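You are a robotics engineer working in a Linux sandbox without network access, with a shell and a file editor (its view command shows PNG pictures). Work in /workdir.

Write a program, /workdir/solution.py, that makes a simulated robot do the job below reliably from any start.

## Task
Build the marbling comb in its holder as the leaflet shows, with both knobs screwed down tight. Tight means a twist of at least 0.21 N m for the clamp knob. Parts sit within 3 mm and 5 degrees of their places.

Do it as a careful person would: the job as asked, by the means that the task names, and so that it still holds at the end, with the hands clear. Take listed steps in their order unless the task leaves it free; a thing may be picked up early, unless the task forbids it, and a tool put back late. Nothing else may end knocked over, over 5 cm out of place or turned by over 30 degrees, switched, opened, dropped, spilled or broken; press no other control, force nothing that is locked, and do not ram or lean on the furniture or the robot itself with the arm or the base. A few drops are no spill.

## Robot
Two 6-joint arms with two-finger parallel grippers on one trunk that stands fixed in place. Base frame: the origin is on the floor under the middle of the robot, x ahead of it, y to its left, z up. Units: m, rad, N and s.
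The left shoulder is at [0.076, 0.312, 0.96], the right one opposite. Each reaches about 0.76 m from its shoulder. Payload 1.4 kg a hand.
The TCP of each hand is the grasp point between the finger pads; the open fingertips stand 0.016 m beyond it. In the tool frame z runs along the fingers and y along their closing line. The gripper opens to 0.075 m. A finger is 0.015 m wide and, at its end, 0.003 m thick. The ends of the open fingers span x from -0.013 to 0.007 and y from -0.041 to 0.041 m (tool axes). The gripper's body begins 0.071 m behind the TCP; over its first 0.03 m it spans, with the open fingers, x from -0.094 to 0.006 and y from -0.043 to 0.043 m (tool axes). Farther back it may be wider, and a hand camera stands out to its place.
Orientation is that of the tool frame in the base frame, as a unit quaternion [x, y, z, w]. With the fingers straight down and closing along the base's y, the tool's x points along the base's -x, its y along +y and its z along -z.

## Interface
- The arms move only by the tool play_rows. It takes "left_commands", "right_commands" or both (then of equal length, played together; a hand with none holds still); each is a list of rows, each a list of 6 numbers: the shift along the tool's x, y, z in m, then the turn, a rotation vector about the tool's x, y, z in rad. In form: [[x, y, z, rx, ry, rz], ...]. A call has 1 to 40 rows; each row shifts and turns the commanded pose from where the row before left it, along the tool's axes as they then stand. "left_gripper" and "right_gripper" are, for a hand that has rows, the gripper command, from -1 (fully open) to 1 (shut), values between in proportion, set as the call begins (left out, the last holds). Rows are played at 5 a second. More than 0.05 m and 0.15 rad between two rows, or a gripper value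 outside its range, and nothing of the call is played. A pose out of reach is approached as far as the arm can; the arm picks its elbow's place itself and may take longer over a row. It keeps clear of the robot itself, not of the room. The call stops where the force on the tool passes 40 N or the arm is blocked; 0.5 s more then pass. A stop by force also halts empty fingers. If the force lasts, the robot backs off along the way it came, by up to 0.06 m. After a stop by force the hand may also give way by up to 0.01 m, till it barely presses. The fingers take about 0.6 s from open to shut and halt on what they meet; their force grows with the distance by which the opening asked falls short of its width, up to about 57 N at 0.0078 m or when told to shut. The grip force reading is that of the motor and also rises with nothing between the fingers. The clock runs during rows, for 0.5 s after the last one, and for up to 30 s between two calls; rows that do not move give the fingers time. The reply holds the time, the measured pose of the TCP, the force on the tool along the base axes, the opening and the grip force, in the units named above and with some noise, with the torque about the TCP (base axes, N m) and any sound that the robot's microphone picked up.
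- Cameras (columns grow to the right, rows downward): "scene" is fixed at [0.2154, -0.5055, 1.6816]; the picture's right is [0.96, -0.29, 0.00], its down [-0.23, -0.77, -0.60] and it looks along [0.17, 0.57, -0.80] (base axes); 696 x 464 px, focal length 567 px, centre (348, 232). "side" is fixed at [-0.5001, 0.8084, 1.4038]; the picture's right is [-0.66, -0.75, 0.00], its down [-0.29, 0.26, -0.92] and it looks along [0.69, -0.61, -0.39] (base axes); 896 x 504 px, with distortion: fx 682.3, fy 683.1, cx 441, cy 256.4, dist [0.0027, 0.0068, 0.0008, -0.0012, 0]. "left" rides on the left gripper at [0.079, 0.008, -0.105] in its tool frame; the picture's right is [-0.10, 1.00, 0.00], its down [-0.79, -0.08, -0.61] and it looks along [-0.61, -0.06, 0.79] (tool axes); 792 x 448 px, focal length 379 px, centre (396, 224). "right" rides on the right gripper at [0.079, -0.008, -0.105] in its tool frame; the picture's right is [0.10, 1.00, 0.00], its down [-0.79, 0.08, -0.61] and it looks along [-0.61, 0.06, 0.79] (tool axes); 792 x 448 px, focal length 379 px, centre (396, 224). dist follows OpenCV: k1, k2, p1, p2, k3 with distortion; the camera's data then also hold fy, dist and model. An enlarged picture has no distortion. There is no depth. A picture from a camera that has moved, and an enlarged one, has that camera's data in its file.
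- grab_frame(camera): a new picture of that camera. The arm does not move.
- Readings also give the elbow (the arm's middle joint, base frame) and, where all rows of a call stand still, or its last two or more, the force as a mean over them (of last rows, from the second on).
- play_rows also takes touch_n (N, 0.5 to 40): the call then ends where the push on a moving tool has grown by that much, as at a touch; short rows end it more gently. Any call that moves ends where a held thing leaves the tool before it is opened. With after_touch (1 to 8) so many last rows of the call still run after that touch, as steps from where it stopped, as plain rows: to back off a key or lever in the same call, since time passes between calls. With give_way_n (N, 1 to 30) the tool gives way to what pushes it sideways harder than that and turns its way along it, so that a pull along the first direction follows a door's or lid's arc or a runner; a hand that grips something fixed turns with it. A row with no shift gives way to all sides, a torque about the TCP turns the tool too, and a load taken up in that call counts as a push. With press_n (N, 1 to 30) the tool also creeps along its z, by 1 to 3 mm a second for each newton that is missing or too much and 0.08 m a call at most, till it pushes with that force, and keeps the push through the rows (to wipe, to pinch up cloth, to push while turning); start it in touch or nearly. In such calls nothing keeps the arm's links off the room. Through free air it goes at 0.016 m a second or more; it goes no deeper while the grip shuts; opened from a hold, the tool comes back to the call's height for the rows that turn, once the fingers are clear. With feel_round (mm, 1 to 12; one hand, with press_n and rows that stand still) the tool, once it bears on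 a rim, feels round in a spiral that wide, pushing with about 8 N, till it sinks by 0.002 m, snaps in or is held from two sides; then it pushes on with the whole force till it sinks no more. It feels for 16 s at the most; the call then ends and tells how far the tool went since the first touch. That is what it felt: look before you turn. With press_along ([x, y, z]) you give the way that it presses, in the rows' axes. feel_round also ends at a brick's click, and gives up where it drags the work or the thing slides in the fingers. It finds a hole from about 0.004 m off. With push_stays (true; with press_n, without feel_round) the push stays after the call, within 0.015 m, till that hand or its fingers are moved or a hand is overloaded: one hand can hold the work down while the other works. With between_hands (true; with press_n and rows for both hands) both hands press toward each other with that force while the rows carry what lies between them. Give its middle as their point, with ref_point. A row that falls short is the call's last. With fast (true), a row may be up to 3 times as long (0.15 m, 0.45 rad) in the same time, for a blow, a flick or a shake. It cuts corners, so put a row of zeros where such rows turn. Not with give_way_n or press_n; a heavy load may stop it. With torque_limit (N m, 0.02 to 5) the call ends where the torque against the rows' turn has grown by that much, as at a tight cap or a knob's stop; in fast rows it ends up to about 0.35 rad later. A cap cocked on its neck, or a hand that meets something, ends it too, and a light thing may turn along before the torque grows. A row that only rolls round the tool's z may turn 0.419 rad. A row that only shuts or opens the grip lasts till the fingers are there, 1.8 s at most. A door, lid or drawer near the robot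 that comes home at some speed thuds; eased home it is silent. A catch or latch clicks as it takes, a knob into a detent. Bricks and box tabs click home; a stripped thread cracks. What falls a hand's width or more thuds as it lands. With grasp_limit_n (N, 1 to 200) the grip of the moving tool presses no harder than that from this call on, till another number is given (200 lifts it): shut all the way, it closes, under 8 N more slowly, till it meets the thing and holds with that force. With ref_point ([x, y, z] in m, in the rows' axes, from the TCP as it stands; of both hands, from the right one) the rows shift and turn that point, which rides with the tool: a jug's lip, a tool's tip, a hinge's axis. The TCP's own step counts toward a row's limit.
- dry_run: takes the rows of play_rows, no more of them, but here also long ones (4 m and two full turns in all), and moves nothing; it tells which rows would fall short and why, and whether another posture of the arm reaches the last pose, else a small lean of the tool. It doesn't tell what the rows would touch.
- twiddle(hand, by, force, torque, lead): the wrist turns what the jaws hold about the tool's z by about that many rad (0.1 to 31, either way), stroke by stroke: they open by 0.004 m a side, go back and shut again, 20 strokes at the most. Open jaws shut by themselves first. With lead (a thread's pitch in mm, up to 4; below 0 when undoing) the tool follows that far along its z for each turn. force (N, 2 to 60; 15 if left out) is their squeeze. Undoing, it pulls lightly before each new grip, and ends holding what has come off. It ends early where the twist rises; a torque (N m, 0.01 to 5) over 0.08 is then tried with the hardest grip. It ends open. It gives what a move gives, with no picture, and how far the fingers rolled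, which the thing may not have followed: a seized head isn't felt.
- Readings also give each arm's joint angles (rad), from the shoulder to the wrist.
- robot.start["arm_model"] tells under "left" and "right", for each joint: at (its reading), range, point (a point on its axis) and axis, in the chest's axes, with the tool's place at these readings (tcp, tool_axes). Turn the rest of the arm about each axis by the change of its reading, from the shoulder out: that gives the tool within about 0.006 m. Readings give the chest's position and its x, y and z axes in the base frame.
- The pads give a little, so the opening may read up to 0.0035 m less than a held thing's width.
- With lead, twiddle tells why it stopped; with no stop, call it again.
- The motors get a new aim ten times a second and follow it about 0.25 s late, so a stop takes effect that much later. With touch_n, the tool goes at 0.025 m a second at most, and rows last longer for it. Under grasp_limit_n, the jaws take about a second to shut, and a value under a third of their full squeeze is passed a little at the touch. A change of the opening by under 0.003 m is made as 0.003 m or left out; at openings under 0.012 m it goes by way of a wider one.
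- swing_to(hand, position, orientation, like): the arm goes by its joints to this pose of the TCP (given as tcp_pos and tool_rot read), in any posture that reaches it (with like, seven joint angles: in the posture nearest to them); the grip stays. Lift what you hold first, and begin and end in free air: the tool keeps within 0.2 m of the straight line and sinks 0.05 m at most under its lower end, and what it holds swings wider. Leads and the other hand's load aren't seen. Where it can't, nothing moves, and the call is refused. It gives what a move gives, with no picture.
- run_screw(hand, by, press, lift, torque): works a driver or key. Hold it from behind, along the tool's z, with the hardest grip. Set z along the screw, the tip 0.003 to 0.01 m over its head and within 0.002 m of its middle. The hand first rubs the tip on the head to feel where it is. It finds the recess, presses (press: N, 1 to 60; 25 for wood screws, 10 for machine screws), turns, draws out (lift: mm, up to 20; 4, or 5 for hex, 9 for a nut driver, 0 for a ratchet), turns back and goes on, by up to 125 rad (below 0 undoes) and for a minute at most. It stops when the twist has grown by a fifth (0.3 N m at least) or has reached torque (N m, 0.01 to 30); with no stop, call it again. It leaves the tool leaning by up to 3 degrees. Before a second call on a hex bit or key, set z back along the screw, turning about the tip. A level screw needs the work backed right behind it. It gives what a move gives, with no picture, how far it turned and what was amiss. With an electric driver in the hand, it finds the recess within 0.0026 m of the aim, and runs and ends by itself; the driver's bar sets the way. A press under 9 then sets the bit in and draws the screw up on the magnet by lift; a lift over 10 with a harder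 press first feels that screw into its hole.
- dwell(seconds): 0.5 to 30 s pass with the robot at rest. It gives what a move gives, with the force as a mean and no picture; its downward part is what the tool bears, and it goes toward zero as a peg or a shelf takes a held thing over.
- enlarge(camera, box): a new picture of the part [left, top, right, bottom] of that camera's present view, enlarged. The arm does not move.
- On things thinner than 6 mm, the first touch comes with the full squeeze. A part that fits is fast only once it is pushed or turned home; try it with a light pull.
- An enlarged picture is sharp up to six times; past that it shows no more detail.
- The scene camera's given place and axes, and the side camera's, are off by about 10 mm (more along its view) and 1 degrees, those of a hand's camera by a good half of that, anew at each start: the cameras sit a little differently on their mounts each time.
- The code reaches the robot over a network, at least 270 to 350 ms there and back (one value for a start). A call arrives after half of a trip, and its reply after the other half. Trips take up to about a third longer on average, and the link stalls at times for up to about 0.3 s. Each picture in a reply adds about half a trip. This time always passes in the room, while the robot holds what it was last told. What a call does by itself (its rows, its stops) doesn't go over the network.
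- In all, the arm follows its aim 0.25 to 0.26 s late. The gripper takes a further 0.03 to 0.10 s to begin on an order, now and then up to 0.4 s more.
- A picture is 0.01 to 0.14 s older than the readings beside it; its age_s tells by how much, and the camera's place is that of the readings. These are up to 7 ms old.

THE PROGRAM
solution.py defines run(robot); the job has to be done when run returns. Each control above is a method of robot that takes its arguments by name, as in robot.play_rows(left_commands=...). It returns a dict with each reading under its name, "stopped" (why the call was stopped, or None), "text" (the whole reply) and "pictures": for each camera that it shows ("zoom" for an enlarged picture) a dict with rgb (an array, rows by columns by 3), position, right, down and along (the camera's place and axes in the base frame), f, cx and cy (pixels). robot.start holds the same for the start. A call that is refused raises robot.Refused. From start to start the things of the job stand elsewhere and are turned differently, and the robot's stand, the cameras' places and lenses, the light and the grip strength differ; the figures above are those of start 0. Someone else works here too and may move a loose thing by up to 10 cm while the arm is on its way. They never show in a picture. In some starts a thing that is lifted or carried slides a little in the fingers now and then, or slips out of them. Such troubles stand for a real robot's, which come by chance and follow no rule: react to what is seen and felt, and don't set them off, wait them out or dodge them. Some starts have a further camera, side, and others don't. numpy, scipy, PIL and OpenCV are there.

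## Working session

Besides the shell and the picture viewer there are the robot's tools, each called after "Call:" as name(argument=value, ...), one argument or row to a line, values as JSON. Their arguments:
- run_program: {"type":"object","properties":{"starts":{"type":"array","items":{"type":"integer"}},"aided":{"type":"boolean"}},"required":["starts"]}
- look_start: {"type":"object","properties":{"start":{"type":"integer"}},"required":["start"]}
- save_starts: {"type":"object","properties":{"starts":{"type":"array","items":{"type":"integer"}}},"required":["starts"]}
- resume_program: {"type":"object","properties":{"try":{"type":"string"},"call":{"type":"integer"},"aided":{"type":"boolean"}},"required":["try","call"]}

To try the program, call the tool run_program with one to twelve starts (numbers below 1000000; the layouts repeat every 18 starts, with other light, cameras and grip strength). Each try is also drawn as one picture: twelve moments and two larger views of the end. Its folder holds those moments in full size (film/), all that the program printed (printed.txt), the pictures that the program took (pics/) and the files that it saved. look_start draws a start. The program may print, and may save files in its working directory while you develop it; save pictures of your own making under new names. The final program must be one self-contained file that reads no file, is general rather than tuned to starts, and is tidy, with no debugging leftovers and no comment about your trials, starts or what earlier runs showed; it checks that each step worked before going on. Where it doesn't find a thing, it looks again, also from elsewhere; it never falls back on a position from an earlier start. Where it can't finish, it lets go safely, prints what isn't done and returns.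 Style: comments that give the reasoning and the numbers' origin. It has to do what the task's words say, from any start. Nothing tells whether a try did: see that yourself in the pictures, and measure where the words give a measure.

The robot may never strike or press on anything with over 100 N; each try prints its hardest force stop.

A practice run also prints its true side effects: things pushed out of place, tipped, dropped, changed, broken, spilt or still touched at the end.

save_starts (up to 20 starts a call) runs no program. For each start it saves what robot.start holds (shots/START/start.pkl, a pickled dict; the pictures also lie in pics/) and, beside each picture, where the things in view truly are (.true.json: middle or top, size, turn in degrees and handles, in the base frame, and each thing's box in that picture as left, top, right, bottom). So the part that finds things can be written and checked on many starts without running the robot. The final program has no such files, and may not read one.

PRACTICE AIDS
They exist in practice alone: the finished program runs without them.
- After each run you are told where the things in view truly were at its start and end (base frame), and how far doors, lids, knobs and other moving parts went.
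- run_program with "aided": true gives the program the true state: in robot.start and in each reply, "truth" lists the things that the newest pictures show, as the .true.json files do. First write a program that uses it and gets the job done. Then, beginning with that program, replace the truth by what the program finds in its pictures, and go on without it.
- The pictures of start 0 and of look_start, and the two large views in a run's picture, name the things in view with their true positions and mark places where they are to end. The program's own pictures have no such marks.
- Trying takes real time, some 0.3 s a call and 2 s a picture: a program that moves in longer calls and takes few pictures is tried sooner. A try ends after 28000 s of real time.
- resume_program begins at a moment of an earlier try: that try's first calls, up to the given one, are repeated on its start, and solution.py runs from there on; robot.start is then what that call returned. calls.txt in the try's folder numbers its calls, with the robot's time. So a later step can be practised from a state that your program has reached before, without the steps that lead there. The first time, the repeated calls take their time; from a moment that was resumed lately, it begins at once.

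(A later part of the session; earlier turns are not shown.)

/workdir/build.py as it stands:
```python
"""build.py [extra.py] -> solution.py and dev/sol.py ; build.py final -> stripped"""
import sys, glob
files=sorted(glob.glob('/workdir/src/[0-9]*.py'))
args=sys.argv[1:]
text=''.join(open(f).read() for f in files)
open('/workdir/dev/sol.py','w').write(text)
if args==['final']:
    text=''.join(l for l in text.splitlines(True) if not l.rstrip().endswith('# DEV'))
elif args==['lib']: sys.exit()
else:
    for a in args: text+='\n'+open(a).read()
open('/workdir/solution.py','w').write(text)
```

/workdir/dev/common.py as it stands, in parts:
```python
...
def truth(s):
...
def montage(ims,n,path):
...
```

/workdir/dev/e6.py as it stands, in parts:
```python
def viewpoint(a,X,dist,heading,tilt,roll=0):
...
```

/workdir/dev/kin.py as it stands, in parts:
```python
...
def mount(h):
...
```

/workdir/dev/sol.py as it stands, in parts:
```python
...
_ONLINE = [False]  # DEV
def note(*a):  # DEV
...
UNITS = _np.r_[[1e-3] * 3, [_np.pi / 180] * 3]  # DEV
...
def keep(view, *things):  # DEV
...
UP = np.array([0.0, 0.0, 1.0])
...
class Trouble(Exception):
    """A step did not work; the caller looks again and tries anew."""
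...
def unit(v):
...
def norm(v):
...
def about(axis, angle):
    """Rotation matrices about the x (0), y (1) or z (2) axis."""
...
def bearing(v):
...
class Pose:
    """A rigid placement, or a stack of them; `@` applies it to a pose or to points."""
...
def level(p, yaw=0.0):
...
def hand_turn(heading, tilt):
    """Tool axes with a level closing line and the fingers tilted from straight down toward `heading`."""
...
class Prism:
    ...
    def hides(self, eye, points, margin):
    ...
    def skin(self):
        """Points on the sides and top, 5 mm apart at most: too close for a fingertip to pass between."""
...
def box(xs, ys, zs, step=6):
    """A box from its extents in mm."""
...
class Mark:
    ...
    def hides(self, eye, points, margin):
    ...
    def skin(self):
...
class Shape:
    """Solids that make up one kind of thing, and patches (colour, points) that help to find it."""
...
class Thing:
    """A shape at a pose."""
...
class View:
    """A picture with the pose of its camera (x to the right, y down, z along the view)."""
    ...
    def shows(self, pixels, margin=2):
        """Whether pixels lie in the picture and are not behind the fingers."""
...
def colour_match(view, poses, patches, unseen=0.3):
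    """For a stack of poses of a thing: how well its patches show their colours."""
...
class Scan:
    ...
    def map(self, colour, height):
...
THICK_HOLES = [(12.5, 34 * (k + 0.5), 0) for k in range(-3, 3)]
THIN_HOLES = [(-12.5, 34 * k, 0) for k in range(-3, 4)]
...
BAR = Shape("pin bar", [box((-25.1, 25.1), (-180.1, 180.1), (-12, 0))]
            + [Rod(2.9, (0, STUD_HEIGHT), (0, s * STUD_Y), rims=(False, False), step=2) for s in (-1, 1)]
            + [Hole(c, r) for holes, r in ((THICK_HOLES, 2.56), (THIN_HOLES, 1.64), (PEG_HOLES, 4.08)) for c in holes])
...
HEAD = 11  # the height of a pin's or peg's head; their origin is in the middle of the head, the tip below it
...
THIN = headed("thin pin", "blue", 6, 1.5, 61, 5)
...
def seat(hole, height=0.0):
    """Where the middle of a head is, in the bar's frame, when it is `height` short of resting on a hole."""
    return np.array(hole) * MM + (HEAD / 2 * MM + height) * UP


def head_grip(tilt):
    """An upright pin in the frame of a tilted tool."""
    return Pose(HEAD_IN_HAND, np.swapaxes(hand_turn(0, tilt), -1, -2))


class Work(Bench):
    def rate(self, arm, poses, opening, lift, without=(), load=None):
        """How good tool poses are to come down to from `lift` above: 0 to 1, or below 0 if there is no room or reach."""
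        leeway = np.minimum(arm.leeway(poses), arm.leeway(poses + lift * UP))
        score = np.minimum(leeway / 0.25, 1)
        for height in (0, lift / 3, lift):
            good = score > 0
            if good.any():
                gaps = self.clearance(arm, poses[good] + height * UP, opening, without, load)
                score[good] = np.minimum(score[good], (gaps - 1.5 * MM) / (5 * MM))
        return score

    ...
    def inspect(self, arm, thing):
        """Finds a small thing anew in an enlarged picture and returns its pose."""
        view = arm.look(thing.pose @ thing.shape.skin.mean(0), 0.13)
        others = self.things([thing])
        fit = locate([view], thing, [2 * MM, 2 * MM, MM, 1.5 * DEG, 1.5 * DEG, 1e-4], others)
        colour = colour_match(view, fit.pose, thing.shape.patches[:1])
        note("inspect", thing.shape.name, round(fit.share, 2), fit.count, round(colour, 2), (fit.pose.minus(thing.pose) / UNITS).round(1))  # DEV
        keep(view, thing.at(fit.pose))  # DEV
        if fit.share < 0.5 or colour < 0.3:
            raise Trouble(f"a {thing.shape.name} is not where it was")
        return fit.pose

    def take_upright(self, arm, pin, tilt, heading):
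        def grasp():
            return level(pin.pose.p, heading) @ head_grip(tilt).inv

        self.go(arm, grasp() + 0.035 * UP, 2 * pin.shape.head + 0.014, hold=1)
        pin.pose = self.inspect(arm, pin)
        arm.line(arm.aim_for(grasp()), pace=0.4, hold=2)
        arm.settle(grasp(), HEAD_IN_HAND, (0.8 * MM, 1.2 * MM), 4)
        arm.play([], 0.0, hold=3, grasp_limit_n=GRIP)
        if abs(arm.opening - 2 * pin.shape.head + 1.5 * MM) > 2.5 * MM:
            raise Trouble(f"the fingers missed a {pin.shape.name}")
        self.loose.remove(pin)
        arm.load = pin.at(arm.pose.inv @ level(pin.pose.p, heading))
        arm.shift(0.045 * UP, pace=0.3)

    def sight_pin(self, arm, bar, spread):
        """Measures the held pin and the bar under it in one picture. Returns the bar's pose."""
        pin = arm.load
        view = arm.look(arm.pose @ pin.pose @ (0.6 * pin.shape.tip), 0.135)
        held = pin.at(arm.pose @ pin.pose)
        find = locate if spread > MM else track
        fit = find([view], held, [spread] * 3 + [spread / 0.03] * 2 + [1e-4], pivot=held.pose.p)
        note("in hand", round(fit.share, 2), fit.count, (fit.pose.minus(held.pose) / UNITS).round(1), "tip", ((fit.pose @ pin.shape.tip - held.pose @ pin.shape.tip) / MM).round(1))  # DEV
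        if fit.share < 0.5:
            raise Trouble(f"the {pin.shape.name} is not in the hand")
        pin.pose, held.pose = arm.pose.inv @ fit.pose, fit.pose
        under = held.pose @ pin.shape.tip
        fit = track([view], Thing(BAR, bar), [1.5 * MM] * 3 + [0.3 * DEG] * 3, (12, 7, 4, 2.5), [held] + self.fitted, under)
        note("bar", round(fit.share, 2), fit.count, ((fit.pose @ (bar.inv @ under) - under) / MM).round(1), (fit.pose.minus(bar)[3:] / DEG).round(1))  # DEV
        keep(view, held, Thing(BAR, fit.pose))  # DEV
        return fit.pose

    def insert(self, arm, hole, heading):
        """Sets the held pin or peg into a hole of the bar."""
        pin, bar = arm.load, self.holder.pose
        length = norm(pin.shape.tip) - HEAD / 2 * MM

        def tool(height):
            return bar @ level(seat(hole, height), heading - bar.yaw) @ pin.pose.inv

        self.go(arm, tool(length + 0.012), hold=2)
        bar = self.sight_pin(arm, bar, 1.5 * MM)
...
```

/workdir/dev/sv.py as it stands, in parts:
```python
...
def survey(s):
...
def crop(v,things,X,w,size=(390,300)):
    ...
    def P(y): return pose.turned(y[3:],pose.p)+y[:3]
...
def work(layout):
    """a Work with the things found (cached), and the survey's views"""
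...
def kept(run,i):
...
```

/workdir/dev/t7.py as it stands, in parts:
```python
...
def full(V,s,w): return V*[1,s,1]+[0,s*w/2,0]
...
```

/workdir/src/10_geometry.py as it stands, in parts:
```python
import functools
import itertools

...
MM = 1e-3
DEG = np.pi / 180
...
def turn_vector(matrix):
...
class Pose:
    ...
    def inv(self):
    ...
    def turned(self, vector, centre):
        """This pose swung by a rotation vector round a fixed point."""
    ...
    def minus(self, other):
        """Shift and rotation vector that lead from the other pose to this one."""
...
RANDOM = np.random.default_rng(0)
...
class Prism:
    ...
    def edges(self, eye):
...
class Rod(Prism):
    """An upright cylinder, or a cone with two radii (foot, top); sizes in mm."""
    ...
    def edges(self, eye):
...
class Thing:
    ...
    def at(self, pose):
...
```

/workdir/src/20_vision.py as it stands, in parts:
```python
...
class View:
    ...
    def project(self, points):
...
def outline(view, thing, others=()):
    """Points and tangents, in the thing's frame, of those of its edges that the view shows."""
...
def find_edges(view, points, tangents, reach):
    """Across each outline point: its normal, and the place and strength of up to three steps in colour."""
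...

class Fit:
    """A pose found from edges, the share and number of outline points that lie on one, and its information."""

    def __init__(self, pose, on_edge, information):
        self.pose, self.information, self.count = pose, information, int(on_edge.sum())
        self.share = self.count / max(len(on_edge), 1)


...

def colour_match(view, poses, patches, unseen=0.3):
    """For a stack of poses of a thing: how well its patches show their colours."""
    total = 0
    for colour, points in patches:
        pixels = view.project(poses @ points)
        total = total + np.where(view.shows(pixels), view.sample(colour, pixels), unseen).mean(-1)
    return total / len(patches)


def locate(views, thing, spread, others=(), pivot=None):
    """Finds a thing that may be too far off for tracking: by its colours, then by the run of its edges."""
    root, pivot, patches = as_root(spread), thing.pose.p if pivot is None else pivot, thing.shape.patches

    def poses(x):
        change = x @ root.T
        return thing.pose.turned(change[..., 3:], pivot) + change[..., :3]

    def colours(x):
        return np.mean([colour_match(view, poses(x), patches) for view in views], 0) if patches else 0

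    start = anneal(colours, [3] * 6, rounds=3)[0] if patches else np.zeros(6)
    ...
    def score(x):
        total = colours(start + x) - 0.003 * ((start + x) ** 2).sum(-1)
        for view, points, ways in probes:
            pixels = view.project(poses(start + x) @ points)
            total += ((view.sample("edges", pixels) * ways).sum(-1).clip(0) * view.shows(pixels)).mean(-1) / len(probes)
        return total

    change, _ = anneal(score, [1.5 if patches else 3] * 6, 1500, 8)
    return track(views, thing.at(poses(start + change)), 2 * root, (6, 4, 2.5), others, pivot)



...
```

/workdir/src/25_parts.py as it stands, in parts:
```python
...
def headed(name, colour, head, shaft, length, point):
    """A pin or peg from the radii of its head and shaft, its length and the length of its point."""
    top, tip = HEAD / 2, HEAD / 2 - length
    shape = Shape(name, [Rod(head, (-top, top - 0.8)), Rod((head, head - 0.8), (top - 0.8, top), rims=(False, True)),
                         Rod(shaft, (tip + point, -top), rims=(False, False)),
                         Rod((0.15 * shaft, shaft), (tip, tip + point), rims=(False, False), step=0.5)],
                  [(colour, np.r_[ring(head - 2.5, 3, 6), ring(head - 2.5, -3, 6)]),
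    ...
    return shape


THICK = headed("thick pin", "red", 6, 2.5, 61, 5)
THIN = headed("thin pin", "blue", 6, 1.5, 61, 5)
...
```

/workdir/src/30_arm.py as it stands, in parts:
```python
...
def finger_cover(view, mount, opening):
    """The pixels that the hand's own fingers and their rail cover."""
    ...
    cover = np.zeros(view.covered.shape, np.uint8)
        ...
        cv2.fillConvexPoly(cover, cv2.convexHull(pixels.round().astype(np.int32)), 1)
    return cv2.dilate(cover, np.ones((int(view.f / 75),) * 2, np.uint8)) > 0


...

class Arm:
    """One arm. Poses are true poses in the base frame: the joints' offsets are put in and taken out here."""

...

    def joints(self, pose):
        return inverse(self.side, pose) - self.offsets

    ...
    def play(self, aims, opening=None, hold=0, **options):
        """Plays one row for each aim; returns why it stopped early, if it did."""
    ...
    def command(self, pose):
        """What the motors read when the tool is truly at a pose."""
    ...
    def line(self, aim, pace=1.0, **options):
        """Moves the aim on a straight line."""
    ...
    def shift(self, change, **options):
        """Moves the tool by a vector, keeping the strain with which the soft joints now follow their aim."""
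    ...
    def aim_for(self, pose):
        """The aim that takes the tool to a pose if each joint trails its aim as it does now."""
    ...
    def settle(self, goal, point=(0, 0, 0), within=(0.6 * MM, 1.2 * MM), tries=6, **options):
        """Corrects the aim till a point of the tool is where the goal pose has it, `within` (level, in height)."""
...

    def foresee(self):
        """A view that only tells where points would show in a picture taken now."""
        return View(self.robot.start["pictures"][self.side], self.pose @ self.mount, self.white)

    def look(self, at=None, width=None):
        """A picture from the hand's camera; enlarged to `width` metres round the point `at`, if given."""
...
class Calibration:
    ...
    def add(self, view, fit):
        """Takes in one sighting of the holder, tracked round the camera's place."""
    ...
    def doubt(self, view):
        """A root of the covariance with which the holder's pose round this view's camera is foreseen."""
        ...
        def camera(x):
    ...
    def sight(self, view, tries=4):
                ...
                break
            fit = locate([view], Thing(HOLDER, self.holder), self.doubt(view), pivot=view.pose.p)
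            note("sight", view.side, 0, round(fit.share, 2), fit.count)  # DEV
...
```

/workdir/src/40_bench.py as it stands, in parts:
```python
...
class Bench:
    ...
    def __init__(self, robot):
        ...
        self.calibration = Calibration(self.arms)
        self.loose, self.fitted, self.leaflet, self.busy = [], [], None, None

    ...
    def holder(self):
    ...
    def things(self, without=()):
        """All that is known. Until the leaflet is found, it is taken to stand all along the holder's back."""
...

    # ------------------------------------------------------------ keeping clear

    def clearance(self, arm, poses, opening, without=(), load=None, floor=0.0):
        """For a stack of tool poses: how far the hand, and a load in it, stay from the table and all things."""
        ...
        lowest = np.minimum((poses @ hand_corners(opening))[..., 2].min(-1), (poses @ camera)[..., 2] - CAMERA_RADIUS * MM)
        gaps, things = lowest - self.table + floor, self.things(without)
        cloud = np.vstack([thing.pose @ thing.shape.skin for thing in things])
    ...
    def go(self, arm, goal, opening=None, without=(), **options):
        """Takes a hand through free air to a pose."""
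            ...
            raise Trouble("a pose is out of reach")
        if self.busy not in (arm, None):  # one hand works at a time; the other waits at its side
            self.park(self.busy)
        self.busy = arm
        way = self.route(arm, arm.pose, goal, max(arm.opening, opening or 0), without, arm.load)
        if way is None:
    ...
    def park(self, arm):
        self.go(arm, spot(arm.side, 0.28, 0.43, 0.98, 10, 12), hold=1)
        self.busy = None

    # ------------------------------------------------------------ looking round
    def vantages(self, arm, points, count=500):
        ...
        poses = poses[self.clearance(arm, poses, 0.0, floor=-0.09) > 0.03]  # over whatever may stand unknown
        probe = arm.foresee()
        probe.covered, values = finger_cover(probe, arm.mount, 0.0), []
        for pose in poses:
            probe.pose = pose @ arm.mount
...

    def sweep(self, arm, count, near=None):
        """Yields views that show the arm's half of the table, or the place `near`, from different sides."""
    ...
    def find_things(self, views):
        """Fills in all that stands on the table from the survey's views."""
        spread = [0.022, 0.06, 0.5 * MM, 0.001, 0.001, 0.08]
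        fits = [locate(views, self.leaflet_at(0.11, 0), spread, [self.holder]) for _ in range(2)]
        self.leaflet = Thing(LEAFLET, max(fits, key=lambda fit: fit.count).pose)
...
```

View /workdir/v/k.png

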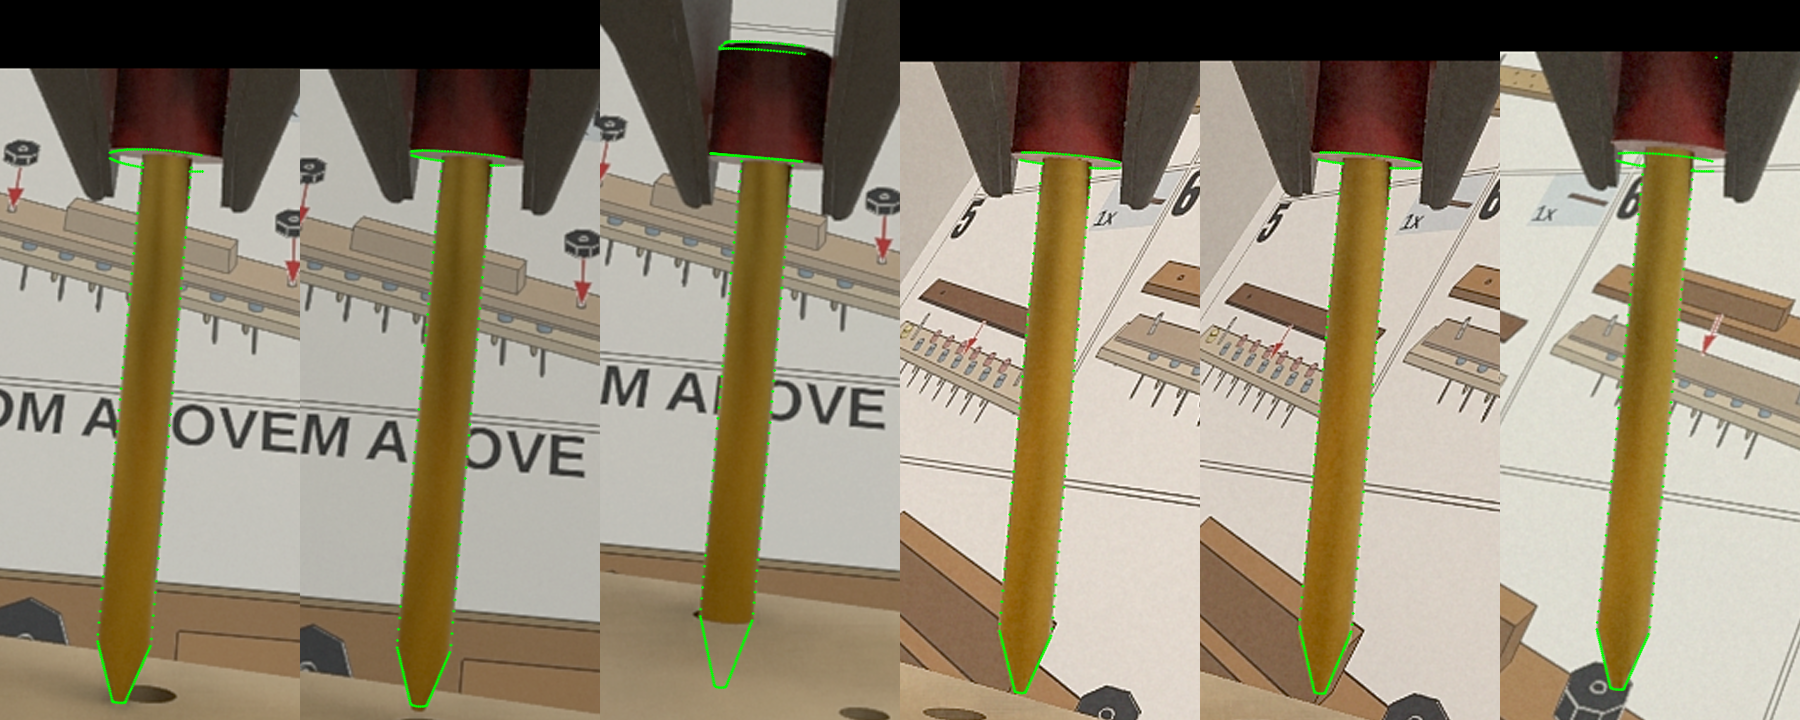

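```bash
cd /workdir/dev; python -c "
from common import *
seen=set()
for s in (0,9):
  for t in truth(s):
    if (t['name'],s) not in seen: seen.add((t['name'],s)); print({k:v for k,v in t.items() if k!='box'})
"; cd ..; python - <<'E'
p='/workdir/src/20_vision.py'; s=open(p).read()
a=s.index("class Fit:"); b=s.index("def colour_match")
s=s[:a]+'''Fit = collections.namedtuple("Fit", "pose share count score information")


def as_root(spread):
    return np.diag(spread) if np.ndim(spread) == 1 else spread


def track(views, thing, spread, reaches=(6, 4, 2.5), others=(), pivot=None, start=None):
    """Pulls a thing's outline onto the edges in the views, beginning at `start` or at its own pose.

    `spread` is how far its own pose may be off (shift and turn round `pivot`, base axes; six standard
    deviations or a root of their covariance), and `reaches` how many pixels to search in each round.
    The fit tells what share and count of the outline's points then lie on an edge.
    """
    slack = max(1.0, views[0].f / 950)  # in a much enlarged picture, the models' own errors exceed a pixel
    root = as_root(spread)
    pose, stiffness = start or thing.pose, np.linalg.inv(root @ root.T)
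    pivot = np.zeros(3) if pivot is None else thing.pose.inv @ pivot
    for reach in reaches:
        scans = []
        for view in views:
            points, tangents = outline(view, thing.at(pose), others)
            if len(points):
                scans.append((view, points) + find_edges(view, pose @ points, tangents @ pose.R.T, reach * slack))
        for step in range(1, 6):
            width, centre = slack * max(0.9, reach * 0.55 ** step), pose @ pivot
            drift = np.r_[centre - thing.pose @ pivot, pose.minus(thing.pose)[3:]]
            information, pull, misses = stiffness.copy(), -stiffness @ drift, [[np.inf]]
            for view, points, normals, places, strengths in scans:
                placed = pose @ points
                local = view.pose.inv @ placed
                gaps = places - (view.project(placed) * normals).sum(1)[:, None]
                weights = np.minimum(strengths / 12, 1) / (1 + (gaps / width) ** 2) ** 2
                pick = np.arange(len(gaps)), weights.argmax(1)
                across = np.c_[normals, -(normals * local[:, :2]).sum(1) / local[:, 2]] * view.f / local[:, 2:]
                across = across @ view.pose.R.T
                J = np.c_[across, np.cross(placed - centre, across)]
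                weighted = J.T * weights[pick] / width ** 2
                information += weighted @ J
                pull += weighted @ gaps[pick]
                misses.append(np.where(strengths[pick] > 0, np.abs(gaps[pick]) / slack, np.inf))
            change = np.linalg.solve(information, pull)
            pose = pose.turned(change[3:], centre) + change[:3]
    misses = np.concatenate(misses)
    score = np.mean(1 / (1 + misses ** 2)) - 0.003 * drift @ stiffness @ drift
    return Fit(pose, np.mean(misses < 1.2), np.sum(misses < 1.2), score, information)


def polish(views, thing, spread, others, pivot, start, tries=10):
    """Tracks, then tries again from shaken poses: the few edges that tell a thing's range are easily mistaken."""
    root = as_root(spread)
    best = track(views, thing, root, (6, 4, 2.5), others, pivot, start)
    for _ in range(tries):
        shake = np.linalg.inv(best.information / 12 ** 2 + np.linalg.inv(root @ root.T))
        change = np.linalg.cholesky(shake) @ RANDOM.normal(size=6)
        start = best.pose.turned(change[3:], best.pose @ (thing.pose.inv @ pivot)) + change[:3]
        best = max(best, track(views, thing, root, (4, 2.5), others, pivot, start), key=lambda fit: fit.score)
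    return best


'''+s[b:]
s=s.replace('''def locate(views, thing, spread, others=(), pivot=None):
    """Finds a thing that may be too far off for tracking: by its colours, then by the run of its edges."""
    root, pivot, patches = as_root(spread), thing.pose.p if pivot is None else pivot, thing.shape.patches
''','''def locate(views, thing, spread, others=(), pivot=None, by_colour=True, tries=10):
    """Finds a thing that may be too far off for tracking: by its colours, then by the run of its edges."""
    root, pivot, patches = as_root(spread), thing.pose.p if pivot is None else pivot, by_colour and thing.shape.patches
''')
s=s.replace("    return track(views, thing.at(poses(start + change)), 2 * root, (6, 4, 2.5), others, pivot)\n\n","    return polish(views, thing, 1.5 * root, others, pivot, poses(start + change), tries)\n")
open(p,'w').write(s)
p='/workdir/src/10_geometry.py'; s=open(p).read()
s=s.replace("import functools\n","import collections\nimport functools\n"); open(p,'w').write(s)
p='/workdir/src/30_arm.py'; s=open(p).read()
s=s.replace("self.doubt(view), pivot=view.pose.p)","self.doubt(view), pivot=view.pose.p, tries=0)")
s=s.replace("return cv2.dilate(cover, np.ones((int(view.f / 75),) * 2, np.uint8)) > 0","return cv2.dilate(cover, np.ones((5, 5), np.uint8)) > 0")
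open(p,'w').write(s)
p='/workdir/src/40_bench.py'; s=open(p).read()
s=s.replace("spread, [self.holder]) for _ in range(2)]","spread, [self.holder], tries=0) for _ in range(2)]"); open(p,'w').write(s)
p='/workdir/src/25_parts.py'; s=open(p).read()
s=s.replace('''Rod((0.15 * shaft, shaft), (tip, tip + point), rims=(False, False), step=0.5)]''','''Rod((0.23 * shaft, shaft), (tip, tip + point), rims=(True, False), step=0.3)]''')
s=s.replace('''[Rod(head, (-top, top - 0.8)), Rod((head, head - 0.8), (top - 0.8, top), rims=(False, True)),''','''[Rod(head, (-top, top - 0.8), step=0.6),
                         Rod((head, head - 0.8), (top - 0.8, top), rims=(False, True), step=0.6),''')
s=s.replace('THICK = headed("thick pin", "red", 6, 2.5, 61, 5)','THICK = headed("thick pin", "red", 6, 2.5, 61, 5.5)')
open(p,'w').write(s)
E
python build.py lib; cd dev; cat > t28.py <<'E'
from sv import *
import time
ims=[]
for run,i in (('014_12',21),('014_12',22),('014_12',23),('014_12',24),('014_12',25),('014_12',29),('014_9',21),('014_9',22),('014_9',23),('014_9',24),('014_0',21)):
    v,T=kept(run,i); tool=v.pose@v.mount.inv; pin=T[0].at(tool@head_grip(65*DEG if run!='014_0' else 60*DEG)); t0=time.time()
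    root=np.kron(np.eye(2),pin.pose.R)@np.diag([1.2*MM,.8*MM,1.2*MM,.8*DEG,2*DEG,1e-4])
    out=''
    for k in range(2):
        f=locate([v],pin,root,by_colour=False); d=pin.pose.inv@f.pose
        out+=f' {f.share:.2f} {f.score:.2f} {(d.p/MM).round(1)} {(turn_vector(d.R)[:2]/DEG).round(1)} tip {((d@THICK.tip-THICK.tip)/MM).round(1)}'
    held=pin.at(f.pose); bar=T[1]; g=locate([v],bar,[1.2*MM]*3+[.2*DEG]*3,[held],held.pose@THICK.tip,False)
    print(run,i,out,'bar',round(g.share,2),((g.pose.inv@held.pose@THICK.tip)/MM).round(1),round(time.time()-t0,1))
    ims.append(crop(v,[held,bar.at(g.pose)],f.pose@np.array([0,0,-.028]),.024,(170,520))[::-1,::-1])
montage(ims,11,'/workdir/v/k.png')
E
python t28.py
```

```text
{'name': 'thin pin', 'centre': [0.361, 0.327, 0.774], 'size': [0.012, 0.012, 0.061], 'yaw': 105.0, 'tilt': 2, 'foot_top_z': [0.744, 0.805]}
{'name': 'thick pin', 'centre': [0.371, 0.288, 0.774], 'size': [0.012, 0.012, 0.061], 'yaw': 105.0, 'tilt': 2, 'foot_top_z': [0.744, 0.805]}
{'name': 'guide peg', 'centre': [0.594, 0.235, 0.751], 'size': [0.016, 0.016, 0.043], 'yaw': 132.0, 'tilt': 99, 'foot_top_z': [0.738, 0.763]}
{'name': 'cork strip', 'centre': [0.464, -0.007, 0.754], 'size': [0.336, 0.044, 0.004], 'yaw': -98.0, 'tilt': 0, 'foot_top_z': [0.752, 0.756]}
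{'name': 'thin pin', 'centre': [0.441, 0.342, 0.774], 'size': [0.012, 0.012, 0.061], 'yaw': 120.0, 'tilt': 2, 'foot_top_z': [0.744, 0.805]}
{'name': 'thick pin', 'centre': [0.461, 0.308, 0.774], 'size': [0.012, 0.012, 0.061], 'yaw': 120.0, 'tilt': 2, 'foot_top_z': [0.744, 0.805]}
{'name': 'guide peg', 'centre': [0.748, 0.389, 0.746], 'size': [0.016, 0.016, 0.043], 'yaw': 40.0, 'tilt': 82, 'foot_top_z': [0.734, 0.759]}
{'name': 'cork strip', 'centre': [0.499, 0.057, 0.754], 'size': [0.336, 0.044, 0.004], 'yaw': -91.0, 'tilt': 0, 'foot_top_z': [0.752, 0.756]}
014_12 21  0.98 0.85 [-1.1 -1.4  0.6] [-0.  -1.8] tip [ 0.7 -1.4  0.6] 0.98 0.85 [-1.1 -1.4  0.6] [-0.  -1.8] tip [ 0.7 -1.4  0.6] bar 0.93 [ 11.4 -17.6  10.9] 1.3
014_12 22  0.96 0.84 [-1.4 -1.4  0.5] [-0.  -1.8] tip [ 0.4 -1.4  0.6] 0.96 0.84 [-1.3 -1.4  0.5] [-0.  -1.7] tip [ 0.4 -1.4  0.6] bar 0.88 [ 10. -17.  -0.] 1.2
014_12 23  0.96 0.85 [-1.2 -1.4  0.6] [-0.  -1.8] tip [ 0.5 -1.4  0.6] 0.97 0.85 [-1.2 -1.4  0.6] [-0.  -1.8] tip [ 0.5 -1.4  0.6] bar 0.91 [  9. -15.  -0.] 1.2
014_12 24  0.97 0.87 [-1.2 -1.4  0.6] [-0.  -1.8] tip [ 0.5 -1.4  0.6] 0.97 0.87 [-1.2 -1.4  0.6] [-0.  -1.8] tip [ 0.5 -1.4  0.6] bar 0.91 [ 10.5 -16.1   2.8] 1.4
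014_12 25  0.96 0.87 [-1.2 -1.4  0.6] [-0.  -1.7] tip [ 0.5 -1.4  0.6] 0.96 0.87 [-1.2 -1.4  0.6] [-0.  -1.8] tip [ 0.5 -1.4  0.6] bar 0.88 [ 10.2 -16.7   2.1] 1.3
014_12 29  0.96 0.87 [-3.  -1.3 -0.4] [ 0.7 -0.6] tip [-2.4 -0.7 -0.4] 0.95 0.87 [-2.9 -1.3 -0.4] [ 0.7 -0.6] tip [-2.3 -0.7 -0.4] bar 0.68 [  9.9 -48.7  10.7] 1.2
014_9 21  0.97 0.92 [0.9 0.1 0.1] [ 0.3 -2.6] tip [3.5 0.4 0.2] 0.97 0.91 [0.9 0.1 0.1] [ 0.3 -2.6] tip [3.5 0.4 0.2] bar 0.95 [ 13.7 -17.9   9.8] 1.4
014_9 22  0.99 0.92 [0.5 0.1 0.1] [ 0.3 -2.4] tip [2.8 0.4 0.1] 0.99 0.92 [0.5 0.1 0.1] [ 0.3 -2.5] tip [2.9 0.4 0.1] bar 0.96 [ 18.7 -16.2   0.1] 1.3
014_9 23  0.98 0.91 [0.6 0.1 0.1] [ 0.2 -2.4] tip [2.9 0.3 0.1] 0.98 0.91 [0.6 0.1 0.1] [ 0.2 -2.4] tip [2.9 0.3 0.1] bar 0.93 [ 21.1 -16.2   1.4] 1.3
014_9 24  0.99 0.93 [1.  0.1 0.2] [ 0.2 -2.4] tip [3.3 0.3 0.2] 0.99 0.94 [1.  0.1 0.2] [ 0.2 -2.4] tip [3.3 0.3 0.2] bar 0.94 [ 21.5 -14.6   2.2] 1.3
014_0 21  0.96 0.84 [-1.3 -0.9  0.2] [0.1 2.7] tip [-3.9 -0.8  0.3] 0.96 0.84 [-1.3 -0.9  0.2] [0.1 2.7] tip [-3.9 -0.8  0.3] bar 0.97 [ 11.2 -18.8  11.7] 1.2
```

```bash
cd /workdir
python - <<'E'
p='/workdir/src/30_arm.py'; s=open(p).read()
s=s.replace('''class Arm:
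''','''# A hand as the other hand has to reckon with it: fingers, drive, wrist and camera.
HAND = Shape("hand", [box((-45, 9), (-40, 40), (-35, 16)), box((-94, 9), (-48, 48), (-101, -35)),
                      box((-82, -6), (-38, 38), (-260, -101)), box((9, 108), (-32, 32), (-140, -85))])
HAND.skin = HAND.skin[::5]


class Arm:
''')
s=s.replace('''    def joints(self, pose):''','''    def held(self, pose=None):
        """The thing in the hand, where it is now or would be with the tool at a pose."""
        return self.load.at((pose or self.pose) @ self.load.pose)

    def joints(self, pose):''')
s=s.replace('''    def foresee(self):
        """A view that only tells where points would show in a picture taken now."""
        return View(self.robot.start["pictures"][self.side], self.pose @ self.mount, self.white)
''','''    def foresee(self, opening=None):
        """A view that only tells where points would show in a picture taken now."""
        view = View(self.robot.start["pictures"][self.side], self.pose @ self.mount, self.white)
        view.covered = finger_cover(view, self.mount, self.opening if opening is None else opening)
        return view
''')
open(p,'w').write(s)
p='/workdir/src/40_bench.py'; s=open(p).read()
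s=s.replace('''    # ------------------------------------------------------------ keeping clear
''','''    def other(self, arm):
        return self.arms["left" if arm.side == "right" else "right"]

    def obstacles(self, arm, without=()):
        other = self.other(arm)
        hand = [Thing(HAND, other.pose)] + [other.held() for _ in [other.load] if other.load]
        return self.things(without) + hand * (other in self.at_work and arm in self.at_work)

    # ------------------------------------------------------------ keeping clear
''')
s=s.replace("self.loose, self.fitted, self.leaflet, self.busy = [], [], None, None","self.loose, self.fitted, self.leaflet = [], [], None\n        self.at_work = set()  # the arms that are not parked at their sides")
s=s.replace("gaps, things = lowest - self.table + floor, self.things(without)","gaps, things = lowest - self.table + floor, self.obstacles(arm, without)")
s=s.replace('''        if self.busy not in (arm, None):  # one hand works at a time; the other waits at its side
            self.park(self.busy)
        self.busy = arm
''','''        if arm not in self.at_work:  # unless both were set to work, one hand waits at its side
            for other in list(self.at_work):
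                self.park(other)
            self.at_work.add(arm)
''')
s=s.replace("        self.busy = None\n","        self.at_work.remove(arm)\n")
s=s.replace('''        probe = arm.foresee()
        probe.covered, values = finger_cover(probe, arm.mount, 0.0), []
''','''        probe, values = arm.foresee(0.0), []
''')
s=s.replace('''    def sweep(self''','''    def viewpoint(self, arm, points, opening, near=None, without=()):
        """A free pose from which a hand's camera sees the points well: from close by, and from near a given pose."""
        count, middle, probe = 1500, points.mean(0), arm.foresee(opening)
        aside = 200 if arm.load else 60  # a thing in the hand takes up the middle of the picture
        heading, tilt, roll, column, row, distance = RANDOM.uniform([-1.4, 0, -0.7, 396 - aside, 70, 0.15],
                                                                    [1.4, 1.1, 0.7, 396 + aside, 150, 0.36], (count, 6)).T
        R = hand_turn(bearing(middle - arm.base) + heading, tilt) @ about(2, roll)
        sight = unit(np.c_[np.c_[column, row] - probe.centre, np.full(count, probe.f)]) * distance[:, None]
        poses = Pose(middle - (R @ (arm.mount @ sight)[..., None])[..., 0], R)
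        steep = unit((poses @ arm.mount).p - middle)[:, 2]
        worth = np.minimum(1, 0.19 / distance) * np.clip(steep / 0.45, 0.01, 1)
        if near is not None:
            worth = worth / (1 + 0.4 * norm(poses.minus(near)[:, 3:]))
        order = np.argsort(-worth)
        order = order[arm.leeway(poses[order]) > 0.15][:250]
        order = order[self.clearance(arm, poses[order], opening, load=arm.load) > 0.015]
        screens, best, best_worth = self.obstacles(arm, without), None, 0.0
        for k in order:
            if worth[k] < best_worth:
                break
            probe.pose = poses[k] @ arm.mount
            seen = probe.shows(probe.project(points), 10)
            for thing in screens + [arm.held(poses[k]) for _ in [arm.load] if arm.load]:
                seen[seen] = ~thing.hides(probe.pose.p, points[seen], MM)
            if worth[k] * seen.mean() ** 2 > best_worth:
                best, best_worth = poses[k], worth[k] * seen.mean() ** 2
        if best is None:
            raise Trouble(f"the {arm.side} camera has no view of its work")
        return best

    def sweep(self''')
open(p,'w').write(s)
E
cat > src/50_pins.py <<'E'


# ---------------------------------------------------------------- pins and pegs

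HEAD_IN_HAND = np.array([0, 0, 7 * MM])  # near the fingertips, so that they end only 3 mm under the head
TILTS, TURNS = np.arange(25, 72.6, 2.5) * DEG, np.arange(-80, 81, 10) * DEG
RELEASE = 11 * MM  # a pin is let go this far above its seat, where the fingers are well clear of the bar
GRIP = 20


def seat(hole, height=0.0):
    """Where the middle of a head is, in the bar's frame, when it is `height` short of resting on a hole."""
    return np.array(hole) * MM + (HEAD / 2 * MM + height) * UP


def head_grip(tilt):
    """An upright pin in the frame of a tilted tool."""
    return Pose(HEAD_IN_HAND, np.swapaxes(hand_turn(0, tilt), -1, -2))


def in_own_axes(pose, spread):
    """A spread (three shifts in mm, three turns in degrees) along a pose's own axes."""
    return np.kron(np.eye(2), pose.R) * np.maximum(spread, 0.01) * np.repeat([MM, DEG], 3)


class Work(Bench):
    def rate(self, arm, poses, opening, lift, without=(), load=None):
        """How good tool poses are to come down to from `lift` above: 0 to 1, or below 0 if there is no room or reach."""
        leeway = np.minimum(arm.leeway(poses), arm.leeway(poses + lift * UP))
        score = np.minimum(leeway / 0.25, 1)
        for height in (0, lift / 3, lift):
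            good = score > 0
            if good.any():
                gaps = self.clearance(arm, poses[good] + height * UP, opening, without, load)
                score[good] = np.minimum(score[good], (gaps - 1.5 * MM) / (3 * MM))
        return score

    def rate_upright(self, arm, head, opening, lift, without=(), grips=head_grip(TILTS)):
        """For each grip on an upright head at a point: its best rating and the heading that gives it."""
        headings = bearing(head - arm.base) + TURNS
        poses = level(head, headings) @ grips.inv[:, None]
        score = self.rate(arm, poses, opening, lift, without)
        score -= 0.1 * TURNS ** 2 * (score > 0.25)
        return score.max(1), headings[score.argmax(1)]

    def approach(self, arm, pose, lift, opening, point, without=()):
        """Comes down to a pose from above and settles the given point of the tool there."""
        self.go(arm, pose + lift * UP, opening, without, hold=1)
        arm.line(arm.aim_for(pose), pace=0.3, hold=2)
        arm.settle(pose, point, (0.8 * MM, 1.2 * MM), 4)

    def inspect(self, arm, thing, near, opening):
        """Finds a small thing anew in an enlarged picture."""
        points = thing.pose @ thing.shape.patches[0][1]
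        self.go(arm, self.viewpoint(arm, points, opening, near, [thing]), opening, hold=2)
        view = arm.look(thing.pose.p - 0.01 * thing.pose.R[:, 2], 0.11)
        fit = locate([view], thing, in_own_axes(thing.pose, [2, 2, 0.7, 1.5, 1.5, 0]), self.things([thing]))
        colour = colour_match(view, fit.pose, thing.shape.patches[:1])
        note("inspect", thing.shape.name, round(fit.share, 2), fit.count, round(colour, 2), (fit.pose.minus(thing.pose) / UNITS).round(1))  # DEV
        keep(view, thing.at(fit.pose))  # DEV
        if fit.share < 0.65 or colour < 0.3:
            raise Trouble(f"a {thing.shape.name} is not where it was")
        thing.pose = fit.pose

    def plan_upright(self, arm, pin, hole):
        """The rating, tilt and heading with which a hand best takes a standing pin that is to go into a hole."""
        at_pin, headings = self.rate_upright(arm, pin.pose.p, 2 * pin.shape.head + 0.014, 0.04, [pin])
        at_hole, _ = self.rate_upright(arm, self.holder.pose @ seat(hole, RELEASE), 0.021, 0.045)
        score = np.minimum(at_pin, at_hole)
        best = np.argmax(score - 0.6 * (TILTS - 45 * DEG) ** 2 * (score > 0.2))  # at 45 degrees the camera sees most
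        return score[best], TILTS[best], headings[best]

    def take_upright(self, arm, pin, tilt, heading):
        def grasp():
            return level(pin.pose.p, heading) @ head_grip(tilt).inv

        opening = 2 * pin.shape.head + 0.014
        self.inspect(arm, pin, grasp(), opening)
        self.approach(arm, grasp(), 0.025, opening, HEAD_IN_HAND)
        arm.play([], 0.0, hold=3, grasp_limit_n=GRIP)
        if abs(arm.opening - 2 * pin.shape.head + 1.5 * MM) > 2.5 * MM:
            raise Trouble(f"the fingers missed a {pin.shape.name}")
        self.loose.remove(pin)
        arm.load = pin.at(head_grip(tilt))
        arm.shift(0.045 * UP, pace=0.3)

    def sight_pin(self, arm, bar):
        """Measures the held pin and the bar under it in one picture. Returns the bar's pose."""
        tip = arm.load.shape.tip
        view = arm.look(arm.held().pose @ (0.6 * tip), 0.15)
        held = arm.held()
        fit = locate([view], held, in_own_axes(held.pose, [1.3, 0.8, 1.3, 0.8, 2.5, 0]), by_colour=False)
        note("in hand", round(fit.share, 2), fit.count, (turn_vector((held.pose.inv @ fit.pose).R) / DEG).round(1), "tip", ((held.pose.inv @ fit.pose @ tip - tip) / MM).round(1))  # DEV
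        if fit.share < 0.75:
            keep(view, held.at(fit.pose))  # DEV
            raise Trouble(f"the {held.shape.name} is not in the hand")
        arm.load.pose, held.pose = arm.pose.inv @ fit.pose, fit.pose
        under = held.pose @ tip
        fit = locate([view], Thing(BAR, bar), [1.2 * MM] * 3 + [0.2 * DEG] * 3, [held] + self.fitted, under, tries=5)
        note("bar", round(fit.share, 2), fit.count, ((fit.pose @ (bar.inv @ under) - under) / MM).round(1), (fit.pose.minus(bar)[3:] / DEG).round(1))  # DEV
        keep(view, held, Thing(BAR, fit.pose))  # DEV
        return fit.pose if fit.share > 0.65 else bar

    def insert(self, arm, hole):
        """Sets the held pin or peg into a hole of the bar."""
        pin, bar = arm.load, self.holder.pose
        length = norm(pin.shape.tip) - HEAD / 2 * MM
        score, heading = self.rate_upright(arm, bar @ seat(hole, RELEASE), 0.021, length - 5 * MM, grips=pin.pose[None])

        def tool(height):
            return bar @ level(seat(hole, height), heading[0] - bar.yaw) @ pin.pose.inv

        def tip():
            return bar.inv @ arm.held().pose @ pin.shape.tip - np.array(hole) * MM

        self.go(arm, tool(length + 8 * MM), hold=2)
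        for _ in range(4):
            bar = self.sight_pin(arm, bar)
            for _ in range(3):
                arm.settle(tool(length + 2.5 * MM), pin.pose @ pin.shape.tip, (0.5 * MM, 1.5 * MM), 5)
                bar = self.sight_pin(arm, bar)
                note("off", (tip() / MM).round(1))  # DEV
                if norm(tip()[:2]) < 0.7 * MM:
                    break
            arm.line(arm.aim_for(tool(length - 8 * MM)), pace=0.07, hold=1)
            note("in", (tip() / MM).round(1))  # DEV
            if tip()[2] < -4.5 * MM:
                break
            arm.line(arm.command(tool(length + 6 * MM)), pace=0.2, hold=2)
        else:
            raise Trouble(f"a {pin.shape.name} does not enter its hole")
        arm.line(arm.aim_for(tool(RELEASE)), pace=0.15, hold=1)
        note("down", (tip() / MM).round(1))  # DEV
        arm.play([], 2 * pin.shape.head + 0.009, hold=3)
        arm.load = None
        arm.shift(0.022 * UP, pace=0.4, hold=1)
        placed = pin.at(bar @ Pose(seat(hole)))
        self.fitted.append(placed)
        view = arm.look(placed.pose.p, 0.1)
        fit = locate([view], placed, [0.7 * MM, 0.7 * MM, 3 * MM, 0.5 * DEG, 0.5 * DEG, 1e-4], self.things([placed]), tries=3)
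        note("seated", round(fit.share, 2), fit.count, (fit.pose.minus(placed.pose) / UNITS).round(1))  # DEV
        keep(view, placed.at(fit.pose))  # DEV
E
cat > dev/e8.py <<'E'

def run(robot):
    _ONLINE[0]=True
    b=Work(robot); views=b.survey(); b.find_things(views); H=b.holder.pose
    done=0
    for shape,holes in ((THICK,THICK_HOLES),(THIN,THIN_HOLES)):
        pins=sorted([t for t in b.loose if t.shape is shape],key=lambda t:t.pose.p[1])
        pairs=sorted(zip(pins,holes),key=lambda ph:((ph[0].pose.p[1]>H.p[1])==(shape is THICK),abs(ph[1][1])))
        for pin,hole in pairs:
            arm=b.arms['left' if pin.pose.p[1]>H.p[1] else 'right']
            score,tilt,h0=b.plan_upright(arm,pin,hole); note('PLAN',shape.name,hole,round(score,2),tilt/DEG,round(h0/DEG))
            if score<0: continue
            try:
                b.take_upright(arm,pin,tilt,h0); b.insert(arm,hole); done+=1
            except Trouble as t:
                print(done,t); note('TROUBLE',t); return
    print(done)
E
python build.py dev/e8.py && cd dev && cat > t26.py <<'E'
from sv import *
import sys,time
for s in map(int,sys.argv[1:]):
    b,V=work(s); t0=time.time(); H=b.holder.pose; out=f'{s}'
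    for shape,holes in ((THICK,THICK_HOLES),(THIN,THIN_HOLES)):
        pins=sorted([t for t in b.loose if t.shape is shape],key=lambda t:t.pose.p[1]); out+=' |'
        for pin,hole in zip(pins,holes):
            arm=b.arms['left' if pin.pose.p[1]>H.p[1] else 'right']; m,t,h=b.plan_upright(arm,pin,hole); out+=f' {m:.1f}@{t/DEG:.0f}'
            g=level(pin.pose.p,h)@head_grip(t).inv; P=b.viewpoint(arm,pin.pose@pin.shape.patches[0][1],.026,g,[pin]); out+=f'/{norm((P@arm.mount).p-pin.pose.p):.2f}'
            b.loose.remove(pin); b.fitted.append(pin.at(H@level(seat(hole))))
    print(out,round(time.time()-t0))
E
python t26.py 0 10 12
```

```text
0 | 1.0@45/0.16 1.0@45/0.19 1.0@45/0.16 1.0@42/0.16 1.0@45/0.16 1.0@45/0.17 | 1.0@45/0.16 1.0@45/0.16 1.0@45/0.17 1.0@45/0.19 1.0@45/0.17 1.0@40/0.16 1.0@45/0.18 9
10 | 1.0@48/0.16 1.0@50/0.15 1.0@52/0.18 0.8@70/0.16 0.9@65/0.15 1.0@63/0.17 | 1.0@45/0.19 1.0@45/0.19 1.0@45/0.16 1.0@68/0.16 1.0@63/0.18 1.0@58/0.16 1.0@52/0.16 6
12 | 1.0@45/0.16 1.0@48/0.18 1.0@50/0.19 -0.1@72/0.16 0.7@68/0.19 1.0@65/0.18 | 1.0@45/0.18 1.0@45/0.15 1.0@45/0.17 0.6@68/0.15 1.0@65/0.15 1.0@60/0.16 1.0@58/0.17 6
```

Call:
run_program(
  starts=[0,10,15],
)

```text
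start 0: the program ran to its end; ended at 458 s after 245 calls; force stops 0; side effects: none; picture: runs/015_start0/film.png
truly, at the start (base frame, m): thin pin middle [0.361, 0.327, 0.774], turned 105.0 degrees; thick pin middle [0.371, 0.288, 0.774], turned 105.0 degrees; thin pin middle [0.399, 0.337, 0.774], turned 105.0 degrees; guide peg middle [0.594, 0.235, 0.751], turned 132.0 degrees; thick pin middle [0.439, 0.348, 0.774], turned 105.0 degrees; thin pin middle [0.448, 0.309, 0.774], turned 105.0 degrees; thick pin middle [0.477, 0.358, 0.774], turned 105.0 degrees; thin pin middle [0.487, 0.319, 0.774], turned 105.0 degrees; thick pin middle [0.479, -0.228, 0.774], turned 96.0 degrees; thin pin middle [0.484, -0.267, 0.774], turned 96.0 degrees; guide peg middle [0.37, -0.21, 0.746], turned -20.0 degrees; thick pin middle [0.523, -0.265, 0.774], turned 96.0 degrees; thin pin middle [0.559, -0.219, 0.774], turned 96.0 degrees; thick pin middle [0.563, -0.261, 0.774], turned 96.0 degrees; thin pin middle [0.6, -0.217, 0.774], turned 96.0 degrees; cork strip middle [0.464, -0.007, 0.754], turned -98.0 degrees
truly, at the end (base frame, m): thin pin middle [0.564, 0.097, 0.793], turned 78.0 degrees; thick pin middle [0.589, 0.046, 0.793], turned 81.0 degrees; thin pin middle [0.564, 0.131, 0.793], turned 74.0 degrees; guide peg middle [0.594, 0.235, 0.751], turned 132.0 degrees; thick pin middle [0.589, 0.08, 0.793], turned 78.0 degrees; thin pin middle [0.564, 0.029, 0.793], turned 76.0 degrees; thick pin middle [0.589, 0.114, 0.793], turned 80.0 degrees; thin pin middle [0.564, 0.063, 0.793], turned 74.0 degrees; thick pin middle [0.588, 0.012, 0.793], turned 105.0 degrees; thin pin middle [0.484, -0.267, 0.774], turned 96.0 degrees; guide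 peg middle [0.37, -0.21, 0.746], turned -20.0 degrees; thick pin middle [0.588, -0.056, 0.793], turned 87.0 degrees; thin pin middle [0.56, -0.219, 0.774], turned 96.0 degrees; thick pin middle [0.588, -0.022, 0.793], turned 119.0 degrees; thin pin middle [0.6, -0.217, 0.774], turned 96.0 degrees; cork strip middle [0.464, -0.007, 0.754], turned -98.0 degrees
10 no clear way for the left hand

start 10: the program ran to its end; ended at 446 s after 236 calls; force stops 0; side effects: comb fine2 is still touched; picture: runs/015_start10/film.png
truly, at the start (base frame, m): thin pin middle [0.451, 0.206, 0.774], turned 93.0 degrees; thick pin middle [0.453, 0.166, 0.774], turned 93.0 degrees; thin pin middle [0.491, 0.208, 0.774], turned 93.0 degrees; guide peg middle [0.527, 0.3, 0.746], turned 144.0 degrees; thick pin middle [0.532, 0.211, 0.774], turned 93.0 degrees; thin pin middle [0.533, 0.17, 0.774], turned 93.0 degrees; thick pin middle [0.571, 0.212, 0.774], turned 93.0 degrees; thin pin middle [0.573, 0.172, 0.774], turned 93.0 degrees; thick pin middle [0.501, -0.334, 0.774], turned 75.0 degrees; thin pin middle [0.492, -0.373, 0.774], turned 75.0 degrees; guide peg middle [0.58, -0.281, 0.746], turned 92.0 degrees; thick pin middle [0.529, -0.385, 0.774], turned 75.0 degrees; thin pin middle [0.579, -0.355, 0.774], turned 75.0 degrees; thick pin middle [0.568, -0.395, 0.774], turned 75.0 degrees; thin pin middle [0.618, -0.367, 0.774], turned 75.0 degrees; cork strip middle [0.578, -0.033, 0.754], turned -90.0 degrees
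truly, at the end (base frame, m): thin pin middle [0.451, 0.206, 0.774], turned 92.0 degrees; thick pin middle [0.687, -0.053, 0.793], turned 59.0 degrees; thin pin middle [0.491, 0.208, 0.774], turned 92.0 degrees; guide peg middle [0.527, 0.3, 0.746], turned 144.0 degrees; thick pin middle [0.686, -0.019, 0.793], turned 131.0 degrees; thin pin middle [0.664, -0.071, 0.847], turned 100.0 degrees; thick pin middle [0.687, 0.015, 0.793], turned -15.0 degrees; thin pin middle [0.573, 0.171, 0.774], turned 93.0 degrees; thick pin middle [0.687, -0.087, 0.793], turned -18.0 degrees; thin pin middle [0.492, -0.373, 0.774], turned 75.0 degrees; guide peg middle [0.58, -0.281, 0.746], turned 92.0 degrees; thick pin middle [0.687, -0.121, 0.793], turned 108.0 degrees; thin pin middle [0.58, -0.355, 0.774], turned 75.0 degrees; thick pin middle [0.687, -0.155, 0.793], turned 104.0 degrees; thin pin middle [0.618, -0.367, 0.774], turned 75.0 degrees; cork strip middle [0.578, -0.033, 0.754], turned -90.0 degrees
6 a thin pin does not enter its hole

start 15: the program ran to its end; ended at 591 s after 334 calls; force stops 0; side effects: none; picture: runs/015_start15/film.png
truly, at the start (base frame, m): thin pin middle [0.452, 0.241, 0.774], turned 90.0 degrees; thick pin middle [0.452, 0.201, 0.774], turned 90.0 degrees; thin pin middle [0.492, 0.241, 0.774], turned 90.0 degrees; guide peg middle [0.368, 0.074, 0.746], turned 157.0 degrees; thick pin middle [0.533, 0.242, 0.774], turned 90.0 degrees; thin pin middle [0.532, 0.201, 0.774], turned 90.0 degrees; thick pin middle [0.572, 0.241, 0.774], turned 90.0 degrees; thin pin middle [0.572, 0.201, 0.774], turned 90.0 degrees; thick pin middle [0.471, -0.301, 0.774], turned 98.0 degrees; thin pin middle [0.478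, -0.34, 0.774], turned 98.0 degrees; guide peg middle [0.391, -0.245, 0.746], turned -14.0 degrees; thick pin middle [0.517, -0.336, 0.774], turned 98.0 degrees; thin pin middle [0.552, -0.289, 0.774], turned 98.0 degrees; thick pin middle [0.557, -0.331, 0.774], turned 98.0 degrees; thin pin middle [0.592, -0.285, 0.774], turned 98.0 degrees; cork strip middle [0.505, 0.001, 0.754], turned -91.0 degrees
truly, at the end (base frame, m): thin pin middle [0.613, 0.082, 0.793], turned 78.0 degrees; thick pin middle [0.639, -0.003, 0.793], turned 76.0 degrees; thin pin middle [0.613, 0.049, 0.793], turned 75.0 degrees; guide peg middle [0.368, 0.074, 0.746], turned 157.0 degrees; thick pin middle [0.638, 0.066, 0.793], turned 75.0 degrees; thin pin middle [0.614, 0.014, 0.793], turned 75.0 degrees; thick pin middle [0.639, 0.031, 0.793], turned 80.0 degrees; thin pin middle [0.614, -0.019, 0.793], turned 61.0 degrees; thick pin middle [0.639, -0.037, 0.793], turned 127.0 degrees; thin pin middle [0.478, -0.34, 0.774], turned 98.0 degrees; guide peg middle [0.391, -0.245, 0.746], turned -14.0 degrees; thick pin middle [0.638, -0.104, 0.793], turned 121.0 degrees; thin pin middle [0.552, -0.289, 0.774], turned 98.0 degrees; thick pin middle [0.638, -0.07, 0.793], turned 124.0 degrees; thin pin middle [0.592, -0.285, 0.774], turned 98.0 degrees; cork strip middle [0.505, 0.001, 0.754], turned -91.0 degrees
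10 no clear way for the left hand
```

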